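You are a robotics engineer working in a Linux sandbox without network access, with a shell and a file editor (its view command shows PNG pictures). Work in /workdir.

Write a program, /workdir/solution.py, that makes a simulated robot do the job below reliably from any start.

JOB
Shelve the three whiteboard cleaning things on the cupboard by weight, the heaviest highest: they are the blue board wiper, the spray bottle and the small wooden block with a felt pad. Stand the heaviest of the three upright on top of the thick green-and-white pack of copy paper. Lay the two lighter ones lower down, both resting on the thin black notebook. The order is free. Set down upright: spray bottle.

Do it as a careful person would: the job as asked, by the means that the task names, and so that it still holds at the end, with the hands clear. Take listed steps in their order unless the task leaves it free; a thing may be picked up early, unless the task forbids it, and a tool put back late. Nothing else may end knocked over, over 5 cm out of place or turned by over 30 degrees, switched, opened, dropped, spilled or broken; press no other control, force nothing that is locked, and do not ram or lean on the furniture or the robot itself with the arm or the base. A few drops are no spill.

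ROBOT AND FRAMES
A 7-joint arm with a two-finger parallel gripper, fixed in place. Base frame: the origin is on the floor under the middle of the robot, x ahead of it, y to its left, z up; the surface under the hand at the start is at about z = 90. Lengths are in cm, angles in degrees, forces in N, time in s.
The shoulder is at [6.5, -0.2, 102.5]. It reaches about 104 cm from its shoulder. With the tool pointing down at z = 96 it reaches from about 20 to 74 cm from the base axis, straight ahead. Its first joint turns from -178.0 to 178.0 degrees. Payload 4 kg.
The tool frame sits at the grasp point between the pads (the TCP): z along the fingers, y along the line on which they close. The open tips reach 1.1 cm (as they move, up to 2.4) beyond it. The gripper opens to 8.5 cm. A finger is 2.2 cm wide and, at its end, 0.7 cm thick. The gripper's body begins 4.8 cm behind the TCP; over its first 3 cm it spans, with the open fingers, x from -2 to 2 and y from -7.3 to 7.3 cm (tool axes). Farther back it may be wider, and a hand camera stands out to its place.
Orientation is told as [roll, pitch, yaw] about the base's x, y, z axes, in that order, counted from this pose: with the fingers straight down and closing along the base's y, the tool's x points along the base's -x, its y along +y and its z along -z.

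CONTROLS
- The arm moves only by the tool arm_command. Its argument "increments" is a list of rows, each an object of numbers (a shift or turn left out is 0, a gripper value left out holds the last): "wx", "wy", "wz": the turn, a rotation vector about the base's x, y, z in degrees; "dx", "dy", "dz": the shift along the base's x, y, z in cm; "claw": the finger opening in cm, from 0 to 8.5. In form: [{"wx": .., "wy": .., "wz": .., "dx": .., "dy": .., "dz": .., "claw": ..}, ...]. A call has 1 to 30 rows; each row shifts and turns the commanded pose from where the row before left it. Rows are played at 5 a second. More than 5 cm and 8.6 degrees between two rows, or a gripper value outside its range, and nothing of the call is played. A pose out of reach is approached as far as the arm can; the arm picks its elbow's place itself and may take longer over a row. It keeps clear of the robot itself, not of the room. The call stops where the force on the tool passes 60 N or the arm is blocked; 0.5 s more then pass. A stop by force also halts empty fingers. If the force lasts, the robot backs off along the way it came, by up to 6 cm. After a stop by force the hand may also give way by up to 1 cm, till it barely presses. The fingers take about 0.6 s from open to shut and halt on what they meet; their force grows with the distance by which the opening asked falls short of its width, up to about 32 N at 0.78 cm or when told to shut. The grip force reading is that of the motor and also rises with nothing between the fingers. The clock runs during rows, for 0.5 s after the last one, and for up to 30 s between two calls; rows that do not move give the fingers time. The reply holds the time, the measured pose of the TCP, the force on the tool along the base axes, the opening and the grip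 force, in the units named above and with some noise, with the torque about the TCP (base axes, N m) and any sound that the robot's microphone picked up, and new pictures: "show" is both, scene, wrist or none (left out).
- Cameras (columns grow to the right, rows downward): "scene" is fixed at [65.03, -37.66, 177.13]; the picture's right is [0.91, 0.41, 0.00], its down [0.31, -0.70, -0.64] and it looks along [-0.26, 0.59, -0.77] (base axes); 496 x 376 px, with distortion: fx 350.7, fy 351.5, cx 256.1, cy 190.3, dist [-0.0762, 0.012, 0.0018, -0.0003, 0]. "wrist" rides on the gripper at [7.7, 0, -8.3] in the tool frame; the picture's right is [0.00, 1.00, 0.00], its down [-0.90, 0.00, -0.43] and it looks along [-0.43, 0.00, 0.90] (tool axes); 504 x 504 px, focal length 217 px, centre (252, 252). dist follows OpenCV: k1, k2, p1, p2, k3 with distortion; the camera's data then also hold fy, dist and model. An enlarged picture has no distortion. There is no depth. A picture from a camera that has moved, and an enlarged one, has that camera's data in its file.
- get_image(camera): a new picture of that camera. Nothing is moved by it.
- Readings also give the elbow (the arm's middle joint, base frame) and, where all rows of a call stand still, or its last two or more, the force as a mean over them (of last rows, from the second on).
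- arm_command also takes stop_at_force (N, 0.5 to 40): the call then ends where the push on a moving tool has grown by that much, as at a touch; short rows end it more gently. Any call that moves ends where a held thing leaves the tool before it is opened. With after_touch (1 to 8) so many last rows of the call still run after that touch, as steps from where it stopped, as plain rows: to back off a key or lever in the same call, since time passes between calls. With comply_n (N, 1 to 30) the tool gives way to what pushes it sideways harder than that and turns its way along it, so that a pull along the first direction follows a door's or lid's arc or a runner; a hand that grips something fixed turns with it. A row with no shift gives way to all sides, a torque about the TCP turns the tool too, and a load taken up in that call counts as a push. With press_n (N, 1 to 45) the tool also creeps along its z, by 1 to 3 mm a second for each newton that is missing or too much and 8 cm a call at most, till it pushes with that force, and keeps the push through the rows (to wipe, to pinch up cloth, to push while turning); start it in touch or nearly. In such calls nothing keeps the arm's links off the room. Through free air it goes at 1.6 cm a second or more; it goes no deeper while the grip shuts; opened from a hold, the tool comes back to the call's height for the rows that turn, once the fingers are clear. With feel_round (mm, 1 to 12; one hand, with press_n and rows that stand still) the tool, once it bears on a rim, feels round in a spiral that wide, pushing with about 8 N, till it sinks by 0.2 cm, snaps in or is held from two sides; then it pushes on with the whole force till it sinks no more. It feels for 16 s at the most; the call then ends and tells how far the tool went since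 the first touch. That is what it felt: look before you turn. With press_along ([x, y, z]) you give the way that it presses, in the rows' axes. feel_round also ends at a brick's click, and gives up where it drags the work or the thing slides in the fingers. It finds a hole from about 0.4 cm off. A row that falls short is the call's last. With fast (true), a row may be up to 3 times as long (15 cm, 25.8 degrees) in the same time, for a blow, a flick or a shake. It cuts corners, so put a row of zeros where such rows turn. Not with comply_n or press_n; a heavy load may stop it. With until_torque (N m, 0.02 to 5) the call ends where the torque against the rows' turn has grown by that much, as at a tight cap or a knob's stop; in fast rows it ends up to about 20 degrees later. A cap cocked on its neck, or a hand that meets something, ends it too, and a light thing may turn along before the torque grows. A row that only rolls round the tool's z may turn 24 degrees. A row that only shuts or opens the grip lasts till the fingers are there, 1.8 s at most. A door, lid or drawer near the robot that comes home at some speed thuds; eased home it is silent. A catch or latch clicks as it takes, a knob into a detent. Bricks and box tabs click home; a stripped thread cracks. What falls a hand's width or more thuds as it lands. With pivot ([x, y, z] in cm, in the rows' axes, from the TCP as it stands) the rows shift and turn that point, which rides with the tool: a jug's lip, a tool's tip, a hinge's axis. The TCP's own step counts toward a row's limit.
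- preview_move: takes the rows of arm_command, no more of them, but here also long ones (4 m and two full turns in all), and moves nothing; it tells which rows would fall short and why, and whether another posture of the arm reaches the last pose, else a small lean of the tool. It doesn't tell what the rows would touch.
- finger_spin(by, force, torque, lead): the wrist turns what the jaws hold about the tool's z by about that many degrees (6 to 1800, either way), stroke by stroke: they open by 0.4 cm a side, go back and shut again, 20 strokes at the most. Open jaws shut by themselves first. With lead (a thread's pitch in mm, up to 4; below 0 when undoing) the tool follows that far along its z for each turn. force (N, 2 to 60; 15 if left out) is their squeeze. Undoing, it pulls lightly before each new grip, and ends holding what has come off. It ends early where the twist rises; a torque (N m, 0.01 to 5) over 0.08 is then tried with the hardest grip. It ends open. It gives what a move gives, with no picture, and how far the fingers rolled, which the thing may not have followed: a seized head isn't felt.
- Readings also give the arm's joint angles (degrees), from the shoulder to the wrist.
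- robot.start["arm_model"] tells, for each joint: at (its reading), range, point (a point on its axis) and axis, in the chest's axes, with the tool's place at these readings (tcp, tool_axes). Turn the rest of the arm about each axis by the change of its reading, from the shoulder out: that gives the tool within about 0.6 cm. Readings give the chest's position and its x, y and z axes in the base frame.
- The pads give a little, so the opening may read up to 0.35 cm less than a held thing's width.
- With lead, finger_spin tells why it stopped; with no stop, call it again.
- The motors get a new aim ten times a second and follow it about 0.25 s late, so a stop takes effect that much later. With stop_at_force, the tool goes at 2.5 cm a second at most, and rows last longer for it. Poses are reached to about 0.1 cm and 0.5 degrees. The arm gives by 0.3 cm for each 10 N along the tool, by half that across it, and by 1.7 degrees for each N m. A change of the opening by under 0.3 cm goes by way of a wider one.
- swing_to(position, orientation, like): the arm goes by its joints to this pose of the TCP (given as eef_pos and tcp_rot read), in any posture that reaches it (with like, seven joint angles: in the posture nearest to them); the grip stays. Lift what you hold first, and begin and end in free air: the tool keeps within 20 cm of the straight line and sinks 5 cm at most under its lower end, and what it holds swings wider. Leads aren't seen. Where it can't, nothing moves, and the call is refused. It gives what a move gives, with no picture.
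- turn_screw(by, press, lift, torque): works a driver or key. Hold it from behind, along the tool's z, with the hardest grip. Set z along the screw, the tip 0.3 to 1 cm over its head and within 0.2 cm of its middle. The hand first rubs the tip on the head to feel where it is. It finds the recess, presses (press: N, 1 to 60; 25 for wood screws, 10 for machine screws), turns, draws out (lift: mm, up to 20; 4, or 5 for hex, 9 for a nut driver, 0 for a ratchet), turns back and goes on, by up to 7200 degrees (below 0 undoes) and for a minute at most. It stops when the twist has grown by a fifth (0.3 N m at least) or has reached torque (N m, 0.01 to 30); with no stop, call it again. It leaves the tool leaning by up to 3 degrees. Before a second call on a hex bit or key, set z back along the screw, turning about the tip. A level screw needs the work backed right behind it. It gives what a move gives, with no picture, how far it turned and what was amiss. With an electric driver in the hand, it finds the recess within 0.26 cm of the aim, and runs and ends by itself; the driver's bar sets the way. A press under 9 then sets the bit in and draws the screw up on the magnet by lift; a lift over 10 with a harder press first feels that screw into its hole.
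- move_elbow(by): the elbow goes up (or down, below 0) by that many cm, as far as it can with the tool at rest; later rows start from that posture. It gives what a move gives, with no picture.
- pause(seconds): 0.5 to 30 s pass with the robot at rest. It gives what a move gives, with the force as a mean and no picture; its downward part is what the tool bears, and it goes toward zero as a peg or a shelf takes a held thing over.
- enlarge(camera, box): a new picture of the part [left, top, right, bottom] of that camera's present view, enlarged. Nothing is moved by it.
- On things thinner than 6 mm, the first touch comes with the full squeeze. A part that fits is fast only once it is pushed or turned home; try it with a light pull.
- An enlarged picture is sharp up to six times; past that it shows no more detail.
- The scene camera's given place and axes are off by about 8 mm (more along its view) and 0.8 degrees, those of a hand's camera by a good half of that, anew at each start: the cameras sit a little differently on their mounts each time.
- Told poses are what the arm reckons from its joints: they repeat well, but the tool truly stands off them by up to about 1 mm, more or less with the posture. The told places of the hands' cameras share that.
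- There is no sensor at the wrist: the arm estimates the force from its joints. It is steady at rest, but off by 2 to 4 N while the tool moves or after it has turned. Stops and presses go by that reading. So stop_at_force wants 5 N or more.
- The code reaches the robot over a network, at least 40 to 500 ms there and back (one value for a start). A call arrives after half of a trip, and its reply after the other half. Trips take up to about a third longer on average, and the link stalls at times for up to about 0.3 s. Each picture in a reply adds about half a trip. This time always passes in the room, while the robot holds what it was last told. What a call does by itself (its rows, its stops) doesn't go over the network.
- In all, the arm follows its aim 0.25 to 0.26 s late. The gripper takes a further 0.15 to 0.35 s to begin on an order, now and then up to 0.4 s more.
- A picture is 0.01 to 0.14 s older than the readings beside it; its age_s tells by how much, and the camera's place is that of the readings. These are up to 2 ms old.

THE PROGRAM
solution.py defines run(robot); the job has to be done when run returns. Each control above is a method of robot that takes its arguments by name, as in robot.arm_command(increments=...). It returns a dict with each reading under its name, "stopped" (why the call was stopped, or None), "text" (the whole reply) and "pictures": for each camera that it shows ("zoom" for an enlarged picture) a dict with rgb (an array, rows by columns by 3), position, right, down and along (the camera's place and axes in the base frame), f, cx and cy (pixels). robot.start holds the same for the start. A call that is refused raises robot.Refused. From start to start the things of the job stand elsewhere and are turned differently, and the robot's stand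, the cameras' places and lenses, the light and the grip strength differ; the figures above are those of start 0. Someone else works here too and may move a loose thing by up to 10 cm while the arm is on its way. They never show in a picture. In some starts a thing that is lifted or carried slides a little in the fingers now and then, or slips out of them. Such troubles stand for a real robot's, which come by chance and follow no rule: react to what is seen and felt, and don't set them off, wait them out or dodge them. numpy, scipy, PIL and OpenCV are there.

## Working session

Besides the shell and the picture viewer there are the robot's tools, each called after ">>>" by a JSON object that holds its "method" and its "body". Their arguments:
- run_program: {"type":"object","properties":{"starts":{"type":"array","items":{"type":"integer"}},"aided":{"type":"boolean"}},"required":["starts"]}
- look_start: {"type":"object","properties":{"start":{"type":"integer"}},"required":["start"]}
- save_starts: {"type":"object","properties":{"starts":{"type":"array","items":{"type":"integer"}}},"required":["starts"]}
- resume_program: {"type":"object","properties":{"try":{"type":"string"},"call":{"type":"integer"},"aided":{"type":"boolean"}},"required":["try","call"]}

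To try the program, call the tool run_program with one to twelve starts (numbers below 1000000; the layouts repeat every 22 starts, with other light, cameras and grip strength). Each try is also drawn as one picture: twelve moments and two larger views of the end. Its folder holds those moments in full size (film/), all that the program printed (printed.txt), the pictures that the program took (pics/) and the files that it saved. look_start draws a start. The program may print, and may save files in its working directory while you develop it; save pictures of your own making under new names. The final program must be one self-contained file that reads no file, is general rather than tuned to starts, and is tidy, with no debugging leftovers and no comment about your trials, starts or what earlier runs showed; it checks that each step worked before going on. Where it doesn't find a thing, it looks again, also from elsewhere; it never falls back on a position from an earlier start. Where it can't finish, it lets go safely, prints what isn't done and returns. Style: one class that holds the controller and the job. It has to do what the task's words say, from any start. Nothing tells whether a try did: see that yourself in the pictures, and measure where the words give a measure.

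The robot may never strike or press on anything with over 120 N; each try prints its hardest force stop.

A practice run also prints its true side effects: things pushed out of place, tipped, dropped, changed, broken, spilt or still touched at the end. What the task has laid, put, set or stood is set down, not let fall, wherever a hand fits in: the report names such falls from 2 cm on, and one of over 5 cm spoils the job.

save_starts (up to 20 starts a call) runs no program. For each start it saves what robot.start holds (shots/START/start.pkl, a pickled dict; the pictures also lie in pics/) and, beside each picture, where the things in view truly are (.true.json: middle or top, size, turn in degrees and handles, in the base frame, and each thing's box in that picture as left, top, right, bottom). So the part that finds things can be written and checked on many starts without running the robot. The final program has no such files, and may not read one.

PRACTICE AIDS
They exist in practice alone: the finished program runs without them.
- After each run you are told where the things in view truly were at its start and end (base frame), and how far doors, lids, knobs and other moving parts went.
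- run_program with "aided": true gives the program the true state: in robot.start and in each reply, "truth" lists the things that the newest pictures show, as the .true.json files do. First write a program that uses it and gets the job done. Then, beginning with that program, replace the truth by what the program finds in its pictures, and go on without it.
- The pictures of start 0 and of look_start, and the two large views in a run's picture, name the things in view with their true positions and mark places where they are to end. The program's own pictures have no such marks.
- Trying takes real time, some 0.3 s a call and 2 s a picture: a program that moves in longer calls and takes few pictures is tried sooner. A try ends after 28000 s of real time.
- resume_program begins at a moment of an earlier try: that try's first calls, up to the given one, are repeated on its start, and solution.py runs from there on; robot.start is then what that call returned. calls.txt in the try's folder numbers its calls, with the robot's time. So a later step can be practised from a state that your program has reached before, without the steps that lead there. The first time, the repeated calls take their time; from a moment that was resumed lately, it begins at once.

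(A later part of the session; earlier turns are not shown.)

```bash
cd /workdir && ls -la . src dev && cat src/p1_geometry.py
```

```text
.:
total 44
drwxr-xr-x  9 agent agent 4096 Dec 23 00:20 .
drwxr-xr-x 22 root  root  4096 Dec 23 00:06 ..
drwxr-xr-x  2 agent agent 4096 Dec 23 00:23 dev
drwxr-xr-x  2 agent agent 4096 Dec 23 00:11 my
drwxr-xr-x  2 agent agent 4096 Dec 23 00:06 pics
drwxr-xr-x 20 agent agent 4096 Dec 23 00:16 runs
drwxr-xr-x 42 agent agent 4096 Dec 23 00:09 shots
-rw-r--r--  1 agent agent 3030 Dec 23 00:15 solution.py
drwxr-xr-x  2 agent agent 4096 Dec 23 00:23 src
drwxr-xr-x  3 agent agent 4096 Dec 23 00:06 start0

dev:
total 48
drwxr-xr-x 2 agent agent 4096 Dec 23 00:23 .
drwxr-xr-x 9 agent agent 4096 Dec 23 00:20 ..
-rw-r--r-- 1 agent agent 2338 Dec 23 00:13 base.py
-rw-r--r-- 1 agent agent 2355 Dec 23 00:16 calib.py
-rw-r--r-- 1 agent agent 2137 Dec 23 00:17 colstat.py
-rw-r--r-- 1 agent agent  855 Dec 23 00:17 colstat2.py
-rw-r--r-- 1 agent agent 1220 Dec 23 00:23 common.py
-rw-r--r-- 1 agent agent  985 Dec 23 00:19 expo.py
-rw-r--r-- 1 agent agent 1176 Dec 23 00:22 faces.py
-rw-r--r-- 1 agent agent  981 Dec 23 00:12 rect.py
-rw-r--r-- 1 agent agent 1540 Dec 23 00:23 tp.py
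-rw-r--r-- 1 agent agent 2521 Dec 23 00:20 tv.py

src:
total 48
drwxr-xr-x 2 agent agent  4096 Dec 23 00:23 .
drwxr-xr-x 9 agent agent  4096 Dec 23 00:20 ..
-rw-r--r-- 1 agent agent 15170 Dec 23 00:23 p1_geometry.py
-rw-r--r-- 1 agent agent 11452 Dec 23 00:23 p2_vision.py
-rw-r--r-- 1 agent agent 10737 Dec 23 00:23 p3_plan.py
"""Shelves the whiteboard cleaning things by weight.

The spray bottle is stood on the pack of copy paper; the board wiper and the felt block are laid
on the notebook. Things are found by fitting coloured shape models to pictures of the hand camera,
which is calibrated on the grain of the cupboard top. Grips and paths are checked against what was
found, and each step is verified before the next.

Lengths are in cm and angles in degrees. A "place" is a 4 x 4 rigid transform. A "pose" of the tool
is [x, y, z, yaw, roll, tilt]: the camera's side faces yaw, roll leans the tool sideways, and tilt
swings the fingers about their closing axis, from straight down toward the camera's side.
"""
from collections import namedtuple
from functools import lru_cache
from itertools import combinations, product

import cv2
import numpy as np
from scipy.optimize import least_squares
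from scipy.spatial.transform import Rotation

TOP = 90.0
BOTTLE, WIPER, BLOCK = "spray bottle", "board wiper", "felt block"
PACK, NOTEBOOK = "pack of copy paper", "notebook"
BOOKS, GLUE = "books", "glue stick"
SHELF = {BOTTLE: PACK, WIPER: NOTEBOOK, BLOCK: NOTEBOOK}
WOOD, AMBER, TEAL, BLUE, GREEN, RED, PALE, BLACK = range(8)

SHOULDER = np.array([6.0, 0.0, 102.5])
UPPER_ARM, FOREARM, WRIST_TO_TCP = 42.1, 31.4, 30.95
OPEN = 8.5

Box = namedtuple("Box", "place half rounding")
Skin = namedtuple("Skin", "points areas colours")
Model = namedtuple("Model", "skin sketch parts hull rests period")
View = namedtuple("View", "place focal centre evidence")


# ---------------------------------------------------------------------------------------- geometry

def euler(order, angles):
    """Rotation matrices for an array of Euler angles."""
    angles = np.asarray(angles, float)
    flat = Rotation.from_euler(order, angles.reshape(-1, 3), degrees=True).as_matrix()
    return flat.reshape(angles.shape[:-1] + (3, 3))


def make_place(at=(0, 0, 0), axes=np.eye(3)):
    at = np.asarray(at, float)
    place = np.zeros(np.broadcast_shapes(at.shape[:-1], axes.shape[:-2]) + (4, 4))
    place[..., :3, :3], place[..., :3, 3], place[..., 3, 3] = axes, at, 1
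    return place


def level_place(at, yaw):
    return make_place(at, euler("xyz", np.multiply.outer(yaw, [0, 0, 1])))


def apply(place, points):
    """Points (n, 3) carried by one place or by an array of places."""
    return points @ np.swapaxes(place[..., :3, :3], -1, -2) + place[..., None, :3, 3]


def wrap(angle):
    return (angle + 180) % 360 - 180


def heading(vector):
    return np.degrees(np.arctan2(vector[..., 1], vector[..., 0]))


def length(vector):
    return np.linalg.norm(vector, axis=-1)


def grid(*values):
    """All combinations of the values, one to a row."""
    return np.stack(np.meshgrid(*values, indexing="ij"), -1).reshape(-1, len(values)).astype(float)


def box(low, high, rounding=0.0):
    """A box between two corners; its upright edges may be rounded."""
    return Box(make_place(np.add(low, high) / 2), np.subtract(high, low) / 2, rounding)


def placed(place, boxes):
    return [part._replace(place=place @ part.place) for part in boxes]


def corners(part):
    return apply(part.place, grid([-1, 1], [-1, 1], [-1, 1]) * part.half)


def distance(points, part):
    """Signed distance of points from a box."""
    place = part.place.astype(np.float32)
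    local = place[:3, :3].T @ (points.reshape(-1, 3).astype(np.float32) - place[:3, 3]).T
    x, y, z = np.abs(local) - (part.half - [part.rounding, part.rounding, 0]).astype(np.float32)[:, None]

    def join(a, b):
        return np.sqrt(np.maximum(a, 0) ** 2 + np.maximum(b, 0) ** 2) + np.minimum(np.maximum(a, b), 0)

    return join(join(x, y) - part.rounding, z).reshape(points.shape[:-1])


def clearance(places, balls, boxes):
    """For each place, the least gap between its balls (x, y, z, radius) and the boxes."""
    centres = apply(places, balls[:, :3]).astype(np.float32)
    return (np.min([distance(centres, part) for part in boxes], axis=0) - balls[:, 3]).min(-1)


def fill_with_balls(boxes):
    balls = []
    for part in boxes:
        radius = min(part.half.min(), 1.3)
        spans = [np.linspace(radius - h, h - radius, int(np.ceil(h / radius - 0.2))) for h in part.half]
        balls += [np.append(centre, radius) for centre in apply(part.place, grid(*spans))]
    return np.array(balls)


def hidden(eye, points, boxes, margin=0.0):
    """Which points lie behind one of the boxes, as seen from the eye."""
    behind = np.zeros(len(points), bool)
    for part in boxes:
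        start = (eye - part.place[:3, 3]) @ part.place[:3, :3]
        rays = (points - eye) @ part.place[:3, :3] + 1e-9
        a, b = (-part.half - margin - start) / rays, (part.half + margin - start) / rays
        enter, leave = np.minimum(a, b).max(1), np.maximum(a, b).min(1)
        behind |= (enter < leave) & (enter > 0) & (leave < 1)
    return behind


# --------------------------------------------------------------------------------------- the robot

def tool_place(poses):
    poses = np.asarray(poses, float)
    return make_place(poses[..., :3], euler("ZXY", poses[..., 3:] * [1, 1, -1]) * [1, -1, -1])


def tool_pose(places):
    """Poses of tool places, with the yaw taken within half a turn of the arm's own heading."""
    axes = (places[..., :3, :3] * [1, -1, -1]).reshape(-1, 3, 3)
    angles = Rotation.from_matrix(axes).as_euler("ZXY", degrees=True) * [1, 1, -1]
    poses = np.concatenate([places[..., :3, 3], angles.reshape(places.shape[:-2] + (3,))], -1)
    outward = heading(poses[..., :3] - SHOULDER)
    poses[..., 3] = outward + wrap(poses[..., 3] - outward)
    return poses


def posture(places):
    """Joint angles and elbow of the arm at tool places, with the elbow straight up."""
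    def angle(cosine):
        return np.degrees(np.arccos(np.clip(cosine, -1, 1)))

    def turn(a, b, axis):
        return np.degrees(np.arctan2((np.cross(a, b) * axis).sum(-1), (a * b).sum(-1)))

    fingers = places[..., :3, 2]
    wrist = places[..., :3, 3] - WRIST_TO_TCP * fingers - SHOULDER
    span = length(wrist)
    bend = 180 - angle((UPPER_ARM ** 2 + FOREARM ** 2 - span ** 2) / (2 * UPPER_ARM * FOREARM))
    bend = bend - 5 * np.maximum(span - UPPER_ARM - FOREARM, 0)
    lean = angle(wrist[..., 2] / span) - angle((UPPER_ARM ** 2 + span ** 2 - FOREARM ** 2) / (2 * UPPER_ARM * span))
    upper = euler("ZYX", np.stack([heading(wrist), lean, 0 * lean], -1))
    elbow = UPPER_ARM * upper[..., 2]
    forearm = (wrist - elbow) / length(wrist - elbow)[..., None]
    hinge = np.cross(forearm, fingers)
    joints = [heading(wrist), lean, 0 * lean, bend, turn(hinge, upper[..., 1], forearm),
              angle((forearm * fingers).sum(-1)), turn(-places[..., :3, 1], hinge, fingers)]
    return np.stack(joints, -1), SHOULDER + elbow


EASY_JOINTS = np.array([[-120, -20, -90, 20, -150, 15, -160], [120, 110, 90, 140, 150, 113, 160]])
ROBOT_BODY = [box((0, -6, 60), (12, 6, 110), 6), box((-8, 13, 60), (-2, 19, 152), 3),
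              box((-7, 10, 150), (2, 28, 160))]


def joint_room(joints):
    """Degrees left before some joint leaves the range in which the arm follows well."""
    return np.minimum(joints - EASY_JOINTS[0], EASY_JOINTS[1] - joints).min(-1)


def forearm_clearance(places, elbows, boxes):
    wrists = places[..., :3, 3] - WRIST_TO_TCP * places[..., :3, 2]
    points = np.linspace(elbows, wrists, 5)
    return np.min([distance(points, part) for part in boxes], axis=(0, 1)) - 5


def tip_reach(opening):
    """How far the fingertips stand beyond the TCP."""
    return np.interp(opening, [0, 2, 4.5, 6.5, OPEN], [2.4, 2.4, 2.15, 1.75, 1.1])


def knuckles(opening):
    """(y, z) of the lower and the upper outer joint of a finger."""
    table = [[3.5, 4.7, 5.7, 6.7], [-2.5, -2.7, -3.1, -3.8], [5.8, 6.0, 6.1, 6.1], [-7.0, -7.5, -8.1, -8.8]]
    return np.array([np.interp(opening, [2, 4.5, 6.5, OPEN], row) for row in table]).reshape(2, 2)


@lru_cache
def hand_balls(opening):
    """Fingers, gripper body, cameras and wrist as balls in the tool frame."""
    pad, tip = opening / 2, tip_reach(opening)
    lower, upper = knuckles(opening)
    side = [(x, pad + 0.37, tip - 0.37, 0.37) for x in (-0.73, 0.73)]
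    side += [(x, pad + 0.65, tip - back, 0.65) for x in (-0.47, 0.47) for back in (1.2, 2.2, 3.2)]
    side += [(x, *(lower + share * (upper - lower)), 0.8) for x in (-0.7, 0.7) for share in (0, 0.33, 0.67, 1)]
    side += [(x, pad + 0.9, tip - 4.6, 0.7) for x in (-1.25, 1.25)]
    side += [(0, 1.2, -6.8, 2.0), (0, 2.5, -9, 2.0), (8.1, 0.8, -9.9, 1.8), (2.4, 1.6, -11.2, 1.1),
             (-2.4, 1.6, -11.2, 1.1), (6.3, 1.2, -15.3, 1.4), (6.3, 3.4, -15.3, 1.4), (4.5, 3.4, -15.3, 1.4)]
    middle = [(0, 0, z, 3.9) for z in (-12.5, -15, -17.5, -20, -23)]
    middle += [(0, 0, -27, 4.8), (0, 0, -31, 5.5), (-4.1, 0, -9.4, 1.8), (-4.1, 0, -11.2, 1.8)]
    return np.vstack([side, np.array(side) * [1, -1, 1, 1], middle])


def hand_outlines(opening):
    """Corner points of the convex pieces of the hand that its camera sees."""
    pad, tip = opening / 2, tip_reach(opening)
    lower, upper = knuckles(opening)
    finger = grid([-1.1, 1.1], [pad, pad + 1.3], [tip - 4, tip])
    joints = [(pad, tip - 4), lower + [0.8, 0.8], upper + [0.8, 1], (0.6, -7.5)]
    links = np.array([(x, *joint) for x in (-2, 2) for joint in joints])
    return [finger, finger * [1, -1, 1], links, links * [1, -1, 1], grid([-2, 2], [-3, 3], [-7.5, -4.8])]


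# -------------------------------------------------------------------------------------- the things

def sheet(mesh, colour):
    """Cell centres, outward area vectors and colours of a mesh of points."""
    a, b, c, d = mesh[:-1, :-1], mesh[1:, :-1], mesh[1:, 1:], mesh[:-1, 1:]
    points = ((a + b + c + d) / 4).reshape(-1, 3)
    return Skin(points, np.cross(c - a, d - b).reshape(-1, 3) / 2, np.full(len(points), colour))


def box_sheets(part, colour, faces="+x -x +y -y +z -z"):
    """Faces of a box, sampled most finely along their edges."""
    marks = [-h * np.cos(np.linspace(0, np.pi, int(3 + 6 * np.sqrt(h)))) for h in part.half]
    sheets = []
    for sign, name in faces.split():
        axis, way = "xyz".index(name), int(sign + "1")
        u, v = np.meshgrid(marks[(axis + 1) % 3][::way], marks[(axis + 2) % 3], indexing="ij")
        mesh = np.roll(np.dstack([np.full_like(u, way * part.half[axis]), u, v]), axis, axis=2)
        sheets.append(sheet(apply(part.place, mesh), colour))
    return sheets


def turned_sheets(profile, colour):
    """The side of an upright body with elliptic sections, given as rows of (z, x radius, y radius)."""
    profile = np.array(profile, float)
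    rows = [np.linspace(a, b, int(length(b - a) / 0.8) + 1, endpoint=False) for a, b in zip(profile, profile[1:])]
    z, rx, ry = np.vstack(rows + [profile[-1]]).T
    around = np.linspace(0, 2 * np.pi, 33)[:, None]
    return [sheet(np.dstack([rx * np.cos(around), ry * np.sin(around), z + 0 * around]), colour)]


def unprinted(sheets, printed):
    """The sheets without the cells inside a box that holds a label or picture."""
    return [Skin(*(values[distance(skin.points, printed) > 0] for values in skin)) for skin in sheets]


def make_model(sheets, parts, rests=(), period=360, rounding=0.0):
    """Rests are the ways a thing can lie on a level surface, besides standing on its foot."""
    skin = Skin(*map(np.concatenate, zip(*sheets)))
    sizes = length(skin.areas)
    picks = np.random.default_rng(0).choice(len(sizes), 160, p=sizes / sizes.sum())
    sketch = Skin(skin.points[picks], skin.areas[picks] / sizes[picks, None], skin.colours[picks])
    points = np.vstack([corners(part) for part in parts])
    return Model(skin, sketch, parts, box(points.min(0), points.max(0), rounding), [np.eye(4), *rests], period)


def slab(size, low=0.0):
    return box((-size[0] / 2, -size[1] / 2, low), (size[0] / 2, size[1] / 2, size[2]))


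def padded_model(size, colour, felt):
    """A coloured block on a dark felt pad."""
    sheets = box_sheets(slab(size, felt), colour, "+x -x +y -y +z") + box_sheets(slab(size), BLACK, "-z")
    on_side = make_place((0, size[2] / 2, size[1] / 2), euler("xyz", (90, 0, 0)))
    on_back = make_place((0, 0, size[2]), euler("xyz", (180, 0, 0)))
    return make_model(sheets, [slab(size)], [on_side, level_place((0, 0, 0), 180) @ on_side, on_back], 180)


def bottle_model():
    """The origin is the middle of the foot, and the nozzle points along x."""
    body = [(0, 3.7, 2.2), (0.6, 4.1, 2.6), (7.5, 4.1, 2.6), (9, 3.75, 2.45), (11, 2.8, 1.85), (13, 1.85, 1.6),
            (14.2, 1.35, 1.35), (16.5, 1.35, 1.35), (16.5, 1.65, 1.65), (18.35, 1.65, 1.65)]
    head, tail = box((-3.1, -1.22, 19.6), (4.55, 1.22, 22.5)), box((-3.9, -1.22, 18.2), (-1.9, 1.22, 21))
    nozzle, trigger = box((4.55, -0.8, 20.7), (5.85, 0.8, 22.3)), box((3.7, -0.7, 15.6), (4.7, 0.7, 20.2))
    sheets = unprinted(turned_sheets(body, BLUE), box((-3.4, -3, 1.2), (3.4, 3, 6.3)))
    sheets += box_sheets(head, PALE, "-x +y -y +z")
    sheets += box_sheets(nozzle, BLUE, "+x +y -y +z") + box_sheets(trigger, BLUE, "+x -x +y -y")
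    parts = [head, tail, nozzle, trigger, box((-1.65, -1.65, 16.5), (1.65, 1.65, 19.6), 1.65),
             box((-1.35, -1.35, 13.4), (1.35, 1.35, 16.5), 1.35), box((-2.2, -1.7, 11), (2.2, 1.7, 13.2), 1.7),
             box((-3.4, -2.3, 9), (3.4, 2.3, 11), 2.3), box((-4.1, -2.6, 0), (4.1, 2.6, 9), 2.6)]
    lying = [make_place((0, 11 * side, 2.95), euler("xyz", (94 * side, 0, 0))) for side in (1, -1)]
    return make_model(sheets, parts, lying, rounding=2.0)


def pack_model():
    whole, band = slab((30, 21.2, 5.2)), box((-15, -10.6, 0), (15, -1.2, 5.2))
    sheets = box_sheets(whole, PALE, "+x -x +y -y") + box_sheets(band, GREEN, "+z")
    return make_model(sheets + box_sheets(box((-15, -1.2, 0), (15, 10.6, 5.2)), PALE, "+z"), [whole])


def books_model():
    """Three books side by side, with their spines toward -y."""
    sheets = []
    for x, colour, cover in ((-3.7, BLUE, "-x"), (0, RED, ""), (3.7, GREEN, "+x")):
        sheets += box_sheets(box((x - 1.6, -8, 0), (x + 1.6, 8, 23.5)), colour, cover)
        sheets += box_sheets(box((x - 1.6, -8, 9), (x + 1.6, 8, 23.5)), colour, "-y")
        sheets += box_sheets(box((x - 1.6, -8, 0), (x + 1.6, 8, 9)), PALE, "-y")
        sheets += box_sheets(box((x - 1.3, -7.6, 0), (x + 1.3, 7.6, 23.2)), PALE, "+z +y")
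    return make_model(unprinted(sheets, box((-6, -6.5, 3.3), (6, 6.5, 14.3))), [slab((10.6, 16, 23.5))])


def glue_model():
    sheets = turned_sheets([(0, 1.2, 1.2), (6.5, 1.2, 1.2)], PALE)
    sheets += turned_sheets([(6.5, 1.25, 1.25), (9.7, 1.25, 1.25), (9.7, 0.9, 0.9), (9.7, 0, 0)], TEAL)
    return make_model(sheets, [slab((2.5, 2.5, 9.7))._replace(rounding=1.25)], period=1, rounding=1.25)


def notebook_model():
    whole = slab((21, 15.2, 1.3))
    return make_model(box_sheets(whole, BLACK, "+z"), [whole], period=180)


MODELS = {PACK: pack_model(), NOTEBOOK: notebook_model(), BOOKS: books_model(), BOTTLE: bottle_model(),
          WIPER: padded_model((11.2, 5.2, 2.7), TEAL, 0.6), GLUE: glue_model(),
          BLOCK: padded_model((7.2, 4.7, 2.5), AMBER, 0.5)}
```

```bash
cd /workdir && cat src/p2_vision.py
```

```text
# ------------------------------------------------------------------------------------------ vision

def log_colours(rgb):
    """Per pixel: log(red / green), log(blue / green) and log(brightness)."""
    logs = np.log(cv2.GaussianBlur(rgb.astype(np.float32), (0, 0), 0.9) + 4)
    return np.dstack([logs[..., 0] - logs[..., 1], logs[..., 2] - logs[..., 1], logs.max(2)])


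def wood_colour(pictures):
    """The log colour of the cupboard, the reddest large surface in view; other colours are told from it."""
    pixels = np.vstack([log_colours(picture["rgb"])[::3, ::3].reshape(-1, 3) for picture in pictures])
    pixels = pixels[(pixels[:, 2] > np.percentile(pixels[:, 2], 40)) & (np.abs(pixels[:, 0]) < 0.55)]
    wood = np.percentile(pixels, 93, axis=0)
    for _ in range(3):
        wood = np.median(pixels[np.abs(pixels[:, 0] - wood[0]) < 0.07], axis=0)
    return wood


def colour_evidence(rgb, wood):
    """For each colour a map, +1 where a pixel has that colour and -1 where it has not."""
    def above(value, softness):
        return np.clip(value / softness, -1, 1)

    def every(*tests):
        return np.min(tests, axis=0)

    red, blue, light = np.moveaxis(log_colours(rgb) - wood.astype(np.float32), 2, 0)
    bare = (np.abs(red) < 0.06) & (np.abs(blue) < 0.06) & (light > -0.7)
    if bare.mean() > 0.03:
        light = light - np.median(light[bare])
    yellow = cv2.GaussianBlur(0.2 * light - blue, (0, 0), 1.0)
    cool, bluish = -0.2 - red, blue - 0.22
    strength, hue = np.hypot(cool, bluish), np.degrees(np.arctan2(bluish, cool))
    woody = every(above(red + 0.09, 0.04), above(0.3 - red, 0.1), above(light + 1.0, 0.2))
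    grey = every(above(0.22 - strength, 0.08), -woody)

    def vivid(low, high):
        off_hue = np.abs(wrap(hue - (low + high) / 2))
        return every(above(strength - 0.27, 0.12), above((high - low) / 2 - off_hue, 6), -woody)

    return np.array([woody, every(woody, above(yellow - 0.1, 0.06)), vivid(-17, 35), vivid(35, 90), vivid(-75, -17),
                     vivid(150, 215), every(grey, above(light + 0.65, 0.2)), every(grey, above(-0.5 - light, 0.2))])


def camera_place(picture):
    return make_place(picture["position"], np.column_stack([picture["right"], picture["down"], picture["along"]]))


def project(view, points):
    """Pixel coordinates of points; what is not ahead of the camera lands far outside the picture."""
    local = (points - view.place[:3, 3]) @ view.place[:3, :3]
    return view.centre + view.focal * local[..., :2] / np.maximum(local[..., 2:], 0.05)


def on_top(view, pixels):
    """Where the rays through pixels meet the cupboard top."""
    rays = np.column_stack([(pixels - view.centre) / view.focal, np.ones(len(pixels))]) @ view.place[:3, :3].T
    return view.place[:3, 3] + rays * (TOP - view.place[2, 3]) / rays[:, 2:]


def make_view(picture, tool, opening, wood, mount=np.eye(4)):
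    """A picture's camera and colour evidence, which is zero on the hand and on the picture's rim."""
    evidence = np.array([cv2.GaussianBlur(layer, (0, 0), 1.2) for layer in colour_evidence(picture["rgb"], wood)])
    view = View(camera_place(picture) @ mount, picture["f"], np.array([picture["cx"], picture["cy"]]) - 0.5, evidence)
    blind = np.ones(evidence.shape[1:], np.uint8)
    blind[1:-1, 1:-1] = 0
    for points in hand_outlines(opening):
        outline = cv2.convexHull(project(view, apply(tool, points)).astype(np.int32))
        cv2.fillConvexPoly(blind, outline, 1)
        cv2.polylines(blind, [outline], True, 1, 12)
    evidence[:, blind > 0] = 0
    return view


def look_up(view, points, colours):
    """The evidence for the colours at points (m, n, 3)."""
    _, height, width = view.evidence.shape
    pixels = np.clip(project(view, points), 0, [width - 1, height - 1]).astype(np.float32)
    rows = pixels[..., 1] + np.float32(height) * np.float32(colours)
    return cv2.remap(view.evidence.reshape(-1, width), pixels[..., 0], rows, cv2.INTER_LINEAR)


def discount_room(view, cupboard):
    """Walls and the robot's stand are pale or black too, so these colours count only before the cupboard."""
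    _, height, width = view.evidence.shape
    spots = on_top(view, grid(range(height), range(width))[:, ::-1])
    beyond = (distance(spots, cupboard) > 0.5).reshape(height, width)
    for layer in (view.evidence[PALE], view.evidence[BLACK]):
        layer[beyond] = np.minimum(layer[beyond], 0.05)


def find_cupboard(views):
    """The cupboard as a box with y toward the wall behind it, or None."""
    axis = np.arange(-110, 110, 0.5)
    plane = grid(axis, axis, [TOP]).reshape(len(axis), len(axis), 3)
    wood = sum(look_up(view, plane, WOOD) > 0.1 for view in views) >= min(2, len(views))
    wood = cv2.morphologyEx(wood.astype(np.uint8), cv2.MORPH_OPEN, np.ones((4, 4), np.uint8))
    count, labels, stats, _ = cv2.connectedComponentsWithStats(cv2.dilate(wood, np.ones((31, 31), np.uint8)))
    if count < 2:
        return None
    spots = plane[(labels == 1 + stats[1:, cv2.CC_STAT_AREA].argmax()) & (wood > 0)]
    centre, size, yaw = cv2.minAreaRect(spots[:, :2].astype(np.float32))
    place = level_place((*centre, TOP / 2), yaw + (90 if size[1] > size[0] else 0))
    if place[:2, 1] @ place[:2, 3] < 0:
        place = place @ level_place((0, 0, 0), 180)
    return Box(place, np.array([max(size), min(size), TOP]) / 2, 0.0)


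def grain_matches(pictures, views, cupboard):
    """Pixels that show the same spot of the wood's grain: (view, pixels, other view, its pixels)."""
    cell, patch, reach = 0.2, 15, 14
    xs, ys = (np.arange(-half - 2, half + 2, cell) for half in cupboard.half[:2])
    plane = apply(cupboard.place, grid(xs, ys, cupboard.half[2:])).reshape(len(xs), len(ys), 3)
    grains, usable = [], []
    for picture, view in zip(pictures, views):
        light = np.log(picture["rgb"].mean(2, dtype=np.float32) + 4)
        flat = cv2.remap(light, project(view, plane).astype(np.float32), None, cv2.INTER_LINEAR)
        grains.append(cv2.GaussianBlur(flat, (0, 0), 1.2) - cv2.GaussianBlur(flat, (0, 0), 3))
        bare = (look_up(view, plane, WOOD) > 0.05).astype(np.uint8)
        usable.append(cv2.erode(bare, np.ones((2 * patch + 9, 2 * patch + 9), np.uint8)) > 0)
    wide, matches = patch + reach, []
    for i, j in combinations(range(len(views)), 2):
        spots = []
        for r, c in product(range(wide, len(xs) - wide, 12), range(wide, len(ys) - wide, 12)):
            if not (usable[i][r, c] and usable[j][r, c]):
                continue
            likeness = cv2.matchTemplate(grains[j][r - wide:r + wide + 1, c - wide:c + wide + 1],
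                                         grains[i][r - patch:r + patch + 1, c - patch:c + patch + 1],
                                         cv2.TM_CCOEFF_NORMED)
            a, b = np.unravel_index(likeness.argmax(), likeness.shape)
            if likeness[a, b] > 0.6 and min(a, b) > 0 and max(a, b) < 2 * reach:
                before, peak, after = np.array([likeness[a - 1:a + 2, b], likeness[a, b - 1:b + 2]]).T
                shift = np.array([a, b]) - reach + (after - before) / (4 * peak - 2 * before - 2 * after + 1e-9)
                spots.append((plane[r, c], plane[r, c] + cupboard.place[:3, :2] @ shift * cell))
        if spots:
            here, there = np.swapaxes(spots, 0, 1)
            matches.append((views[i], project(views[i], here), views[j], project(views[j], there)))
    return matches


def fit_mount(matches):
    """How the camera sits on its mount: the correction under which the matches agree best."""
    def mount(values):
        return make_place(values[:3], euler("xyz", values[3:]))

    def misfits(values):
        def spots(view, pixels):
            return on_top(view._replace(place=view.place @ mount(values)), pixels)[:, :2]

        return np.concatenate([(spots(a, p) - spots(b, q)).ravel() for a, p, b, q in matches] + [0.1 * values])

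    rough = least_squares(misfits, np.zeros(6), loss="soft_l1", f_scale=0.1).x
    return mount(least_squares(misfits, rough, loss="cauchy", f_scale=0.1).x)


def facing(view, places, skin):
    """A skin's points at each of the places, and the solid angle under which the camera sees each."""
    eyes = np.einsum("mi,mij->mj", view.place[:3, 3] - places[:, :3, 3], places[:, :3, :3])
    square = (eyes ** 2).sum(1)[:, None] - 2 * eyes @ skin.points.T + (skin.points ** 2).sum(1)
    toward = eyes @ skin.areas.T - (skin.points * skin.areas).sum(1)
    return apply(places, skin.points), np.maximum(toward, 0) / (square * np.sqrt(square))


def likeliest(model, places, views, count):
    """The few distinct places, out of many, at which the model's sketch suits the views best."""
    scores = np.zeros(len(places))
    for view, first in product(views, range(0, len(places), 2000)):
        points, weights = facing(view, places[first:first + 2000], model.sketch)
        score = (look_up(view, points, model.sketch.colours) * weights).sum(1) / (weights.sum(1) + 1e-12)
        scores[first:first + 2000] += np.maximum(score, -0.3)
    best = []
    for _ in range(count):
        best.append(places[scores.argmax()])
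        near = length(places[:, :3, 3] - best[-1][:3, 3]) < 3.5
        scores[near & (np.abs(places[:, :3, :3] - best[-1][:3, :3]).max((1, 2)) < 0.6)] = -np.inf
    return best


def exposed(model, place, view, others):
    """The model's skin without the points that its first part or other things hide from the view."""
    points, eye = apply(place, model.skin.points), view.place[:3, 3]
    covered = hidden(eye, points, others, 0.4) | hidden(eye, points, placed(place, model.parts[:1]), -0.05)
    return Skin(*(values[~covered] for values in model.skin))


def agreement(model, place, views, others):
    """The mean evidence (-1 to 1) for a thing at a place, and how many full views of it that rests on."""
    evidence = seen = 0.0
    for view in views:
        skin = exposed(model, place, view, others)
        if len(skin.points):
            points, weights = facing(view, place[None], skin)
            weights /= facing(view, place[None], model.skin)[1].sum() + 1e-12
            values = look_up(view, points, skin.colours)
            evidence += (values * weights).sum()
            seen += weights[values != 0].sum()
    return evidence / max(seen, 1e-6), seen


SLIDING = np.array([1, 1, 0, 0, 0, 1])


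def refine(model, place, views, others, freedom=SLIDING, axes=np.eye(3)):
    """The best place near the given one; freedom marks the shifts along and turns about axes that are free."""
    rng = np.random.default_rng(0)
    scale = freedom * np.repeat([1, 70 / length(model.hull.half[:2])], 3)
    for steps in ((1.2, 1.0, 0.7, 0.5, 0.4), (0.4, 0.3, 0.2, 0.12, 0.07, 0.04)):
        skins = [(view, exposed(model, place, view, others)) for view in views]
        for step in steps:
            moves = np.vstack([np.zeros(6), rng.uniform(-step, step, (10 * freedom.sum(), 6))]) * scale
            pivot = make_place((place @ model.hull.place)[:3, 3], axes)
            places = pivot @ make_place(moves[:, :3], euler("xyz", moves[:, 3:])) @ np.linalg.inv(pivot) @ place
            scores = np.zeros(len(places))
            for view, skin in skins:
                if len(skin.points):
                    points, weights = facing(view, places, skin)
                    scores += (look_up(view, points, skin.colours) * weights).sum(1)
            place = places[scores.argmax()]
    return place
```

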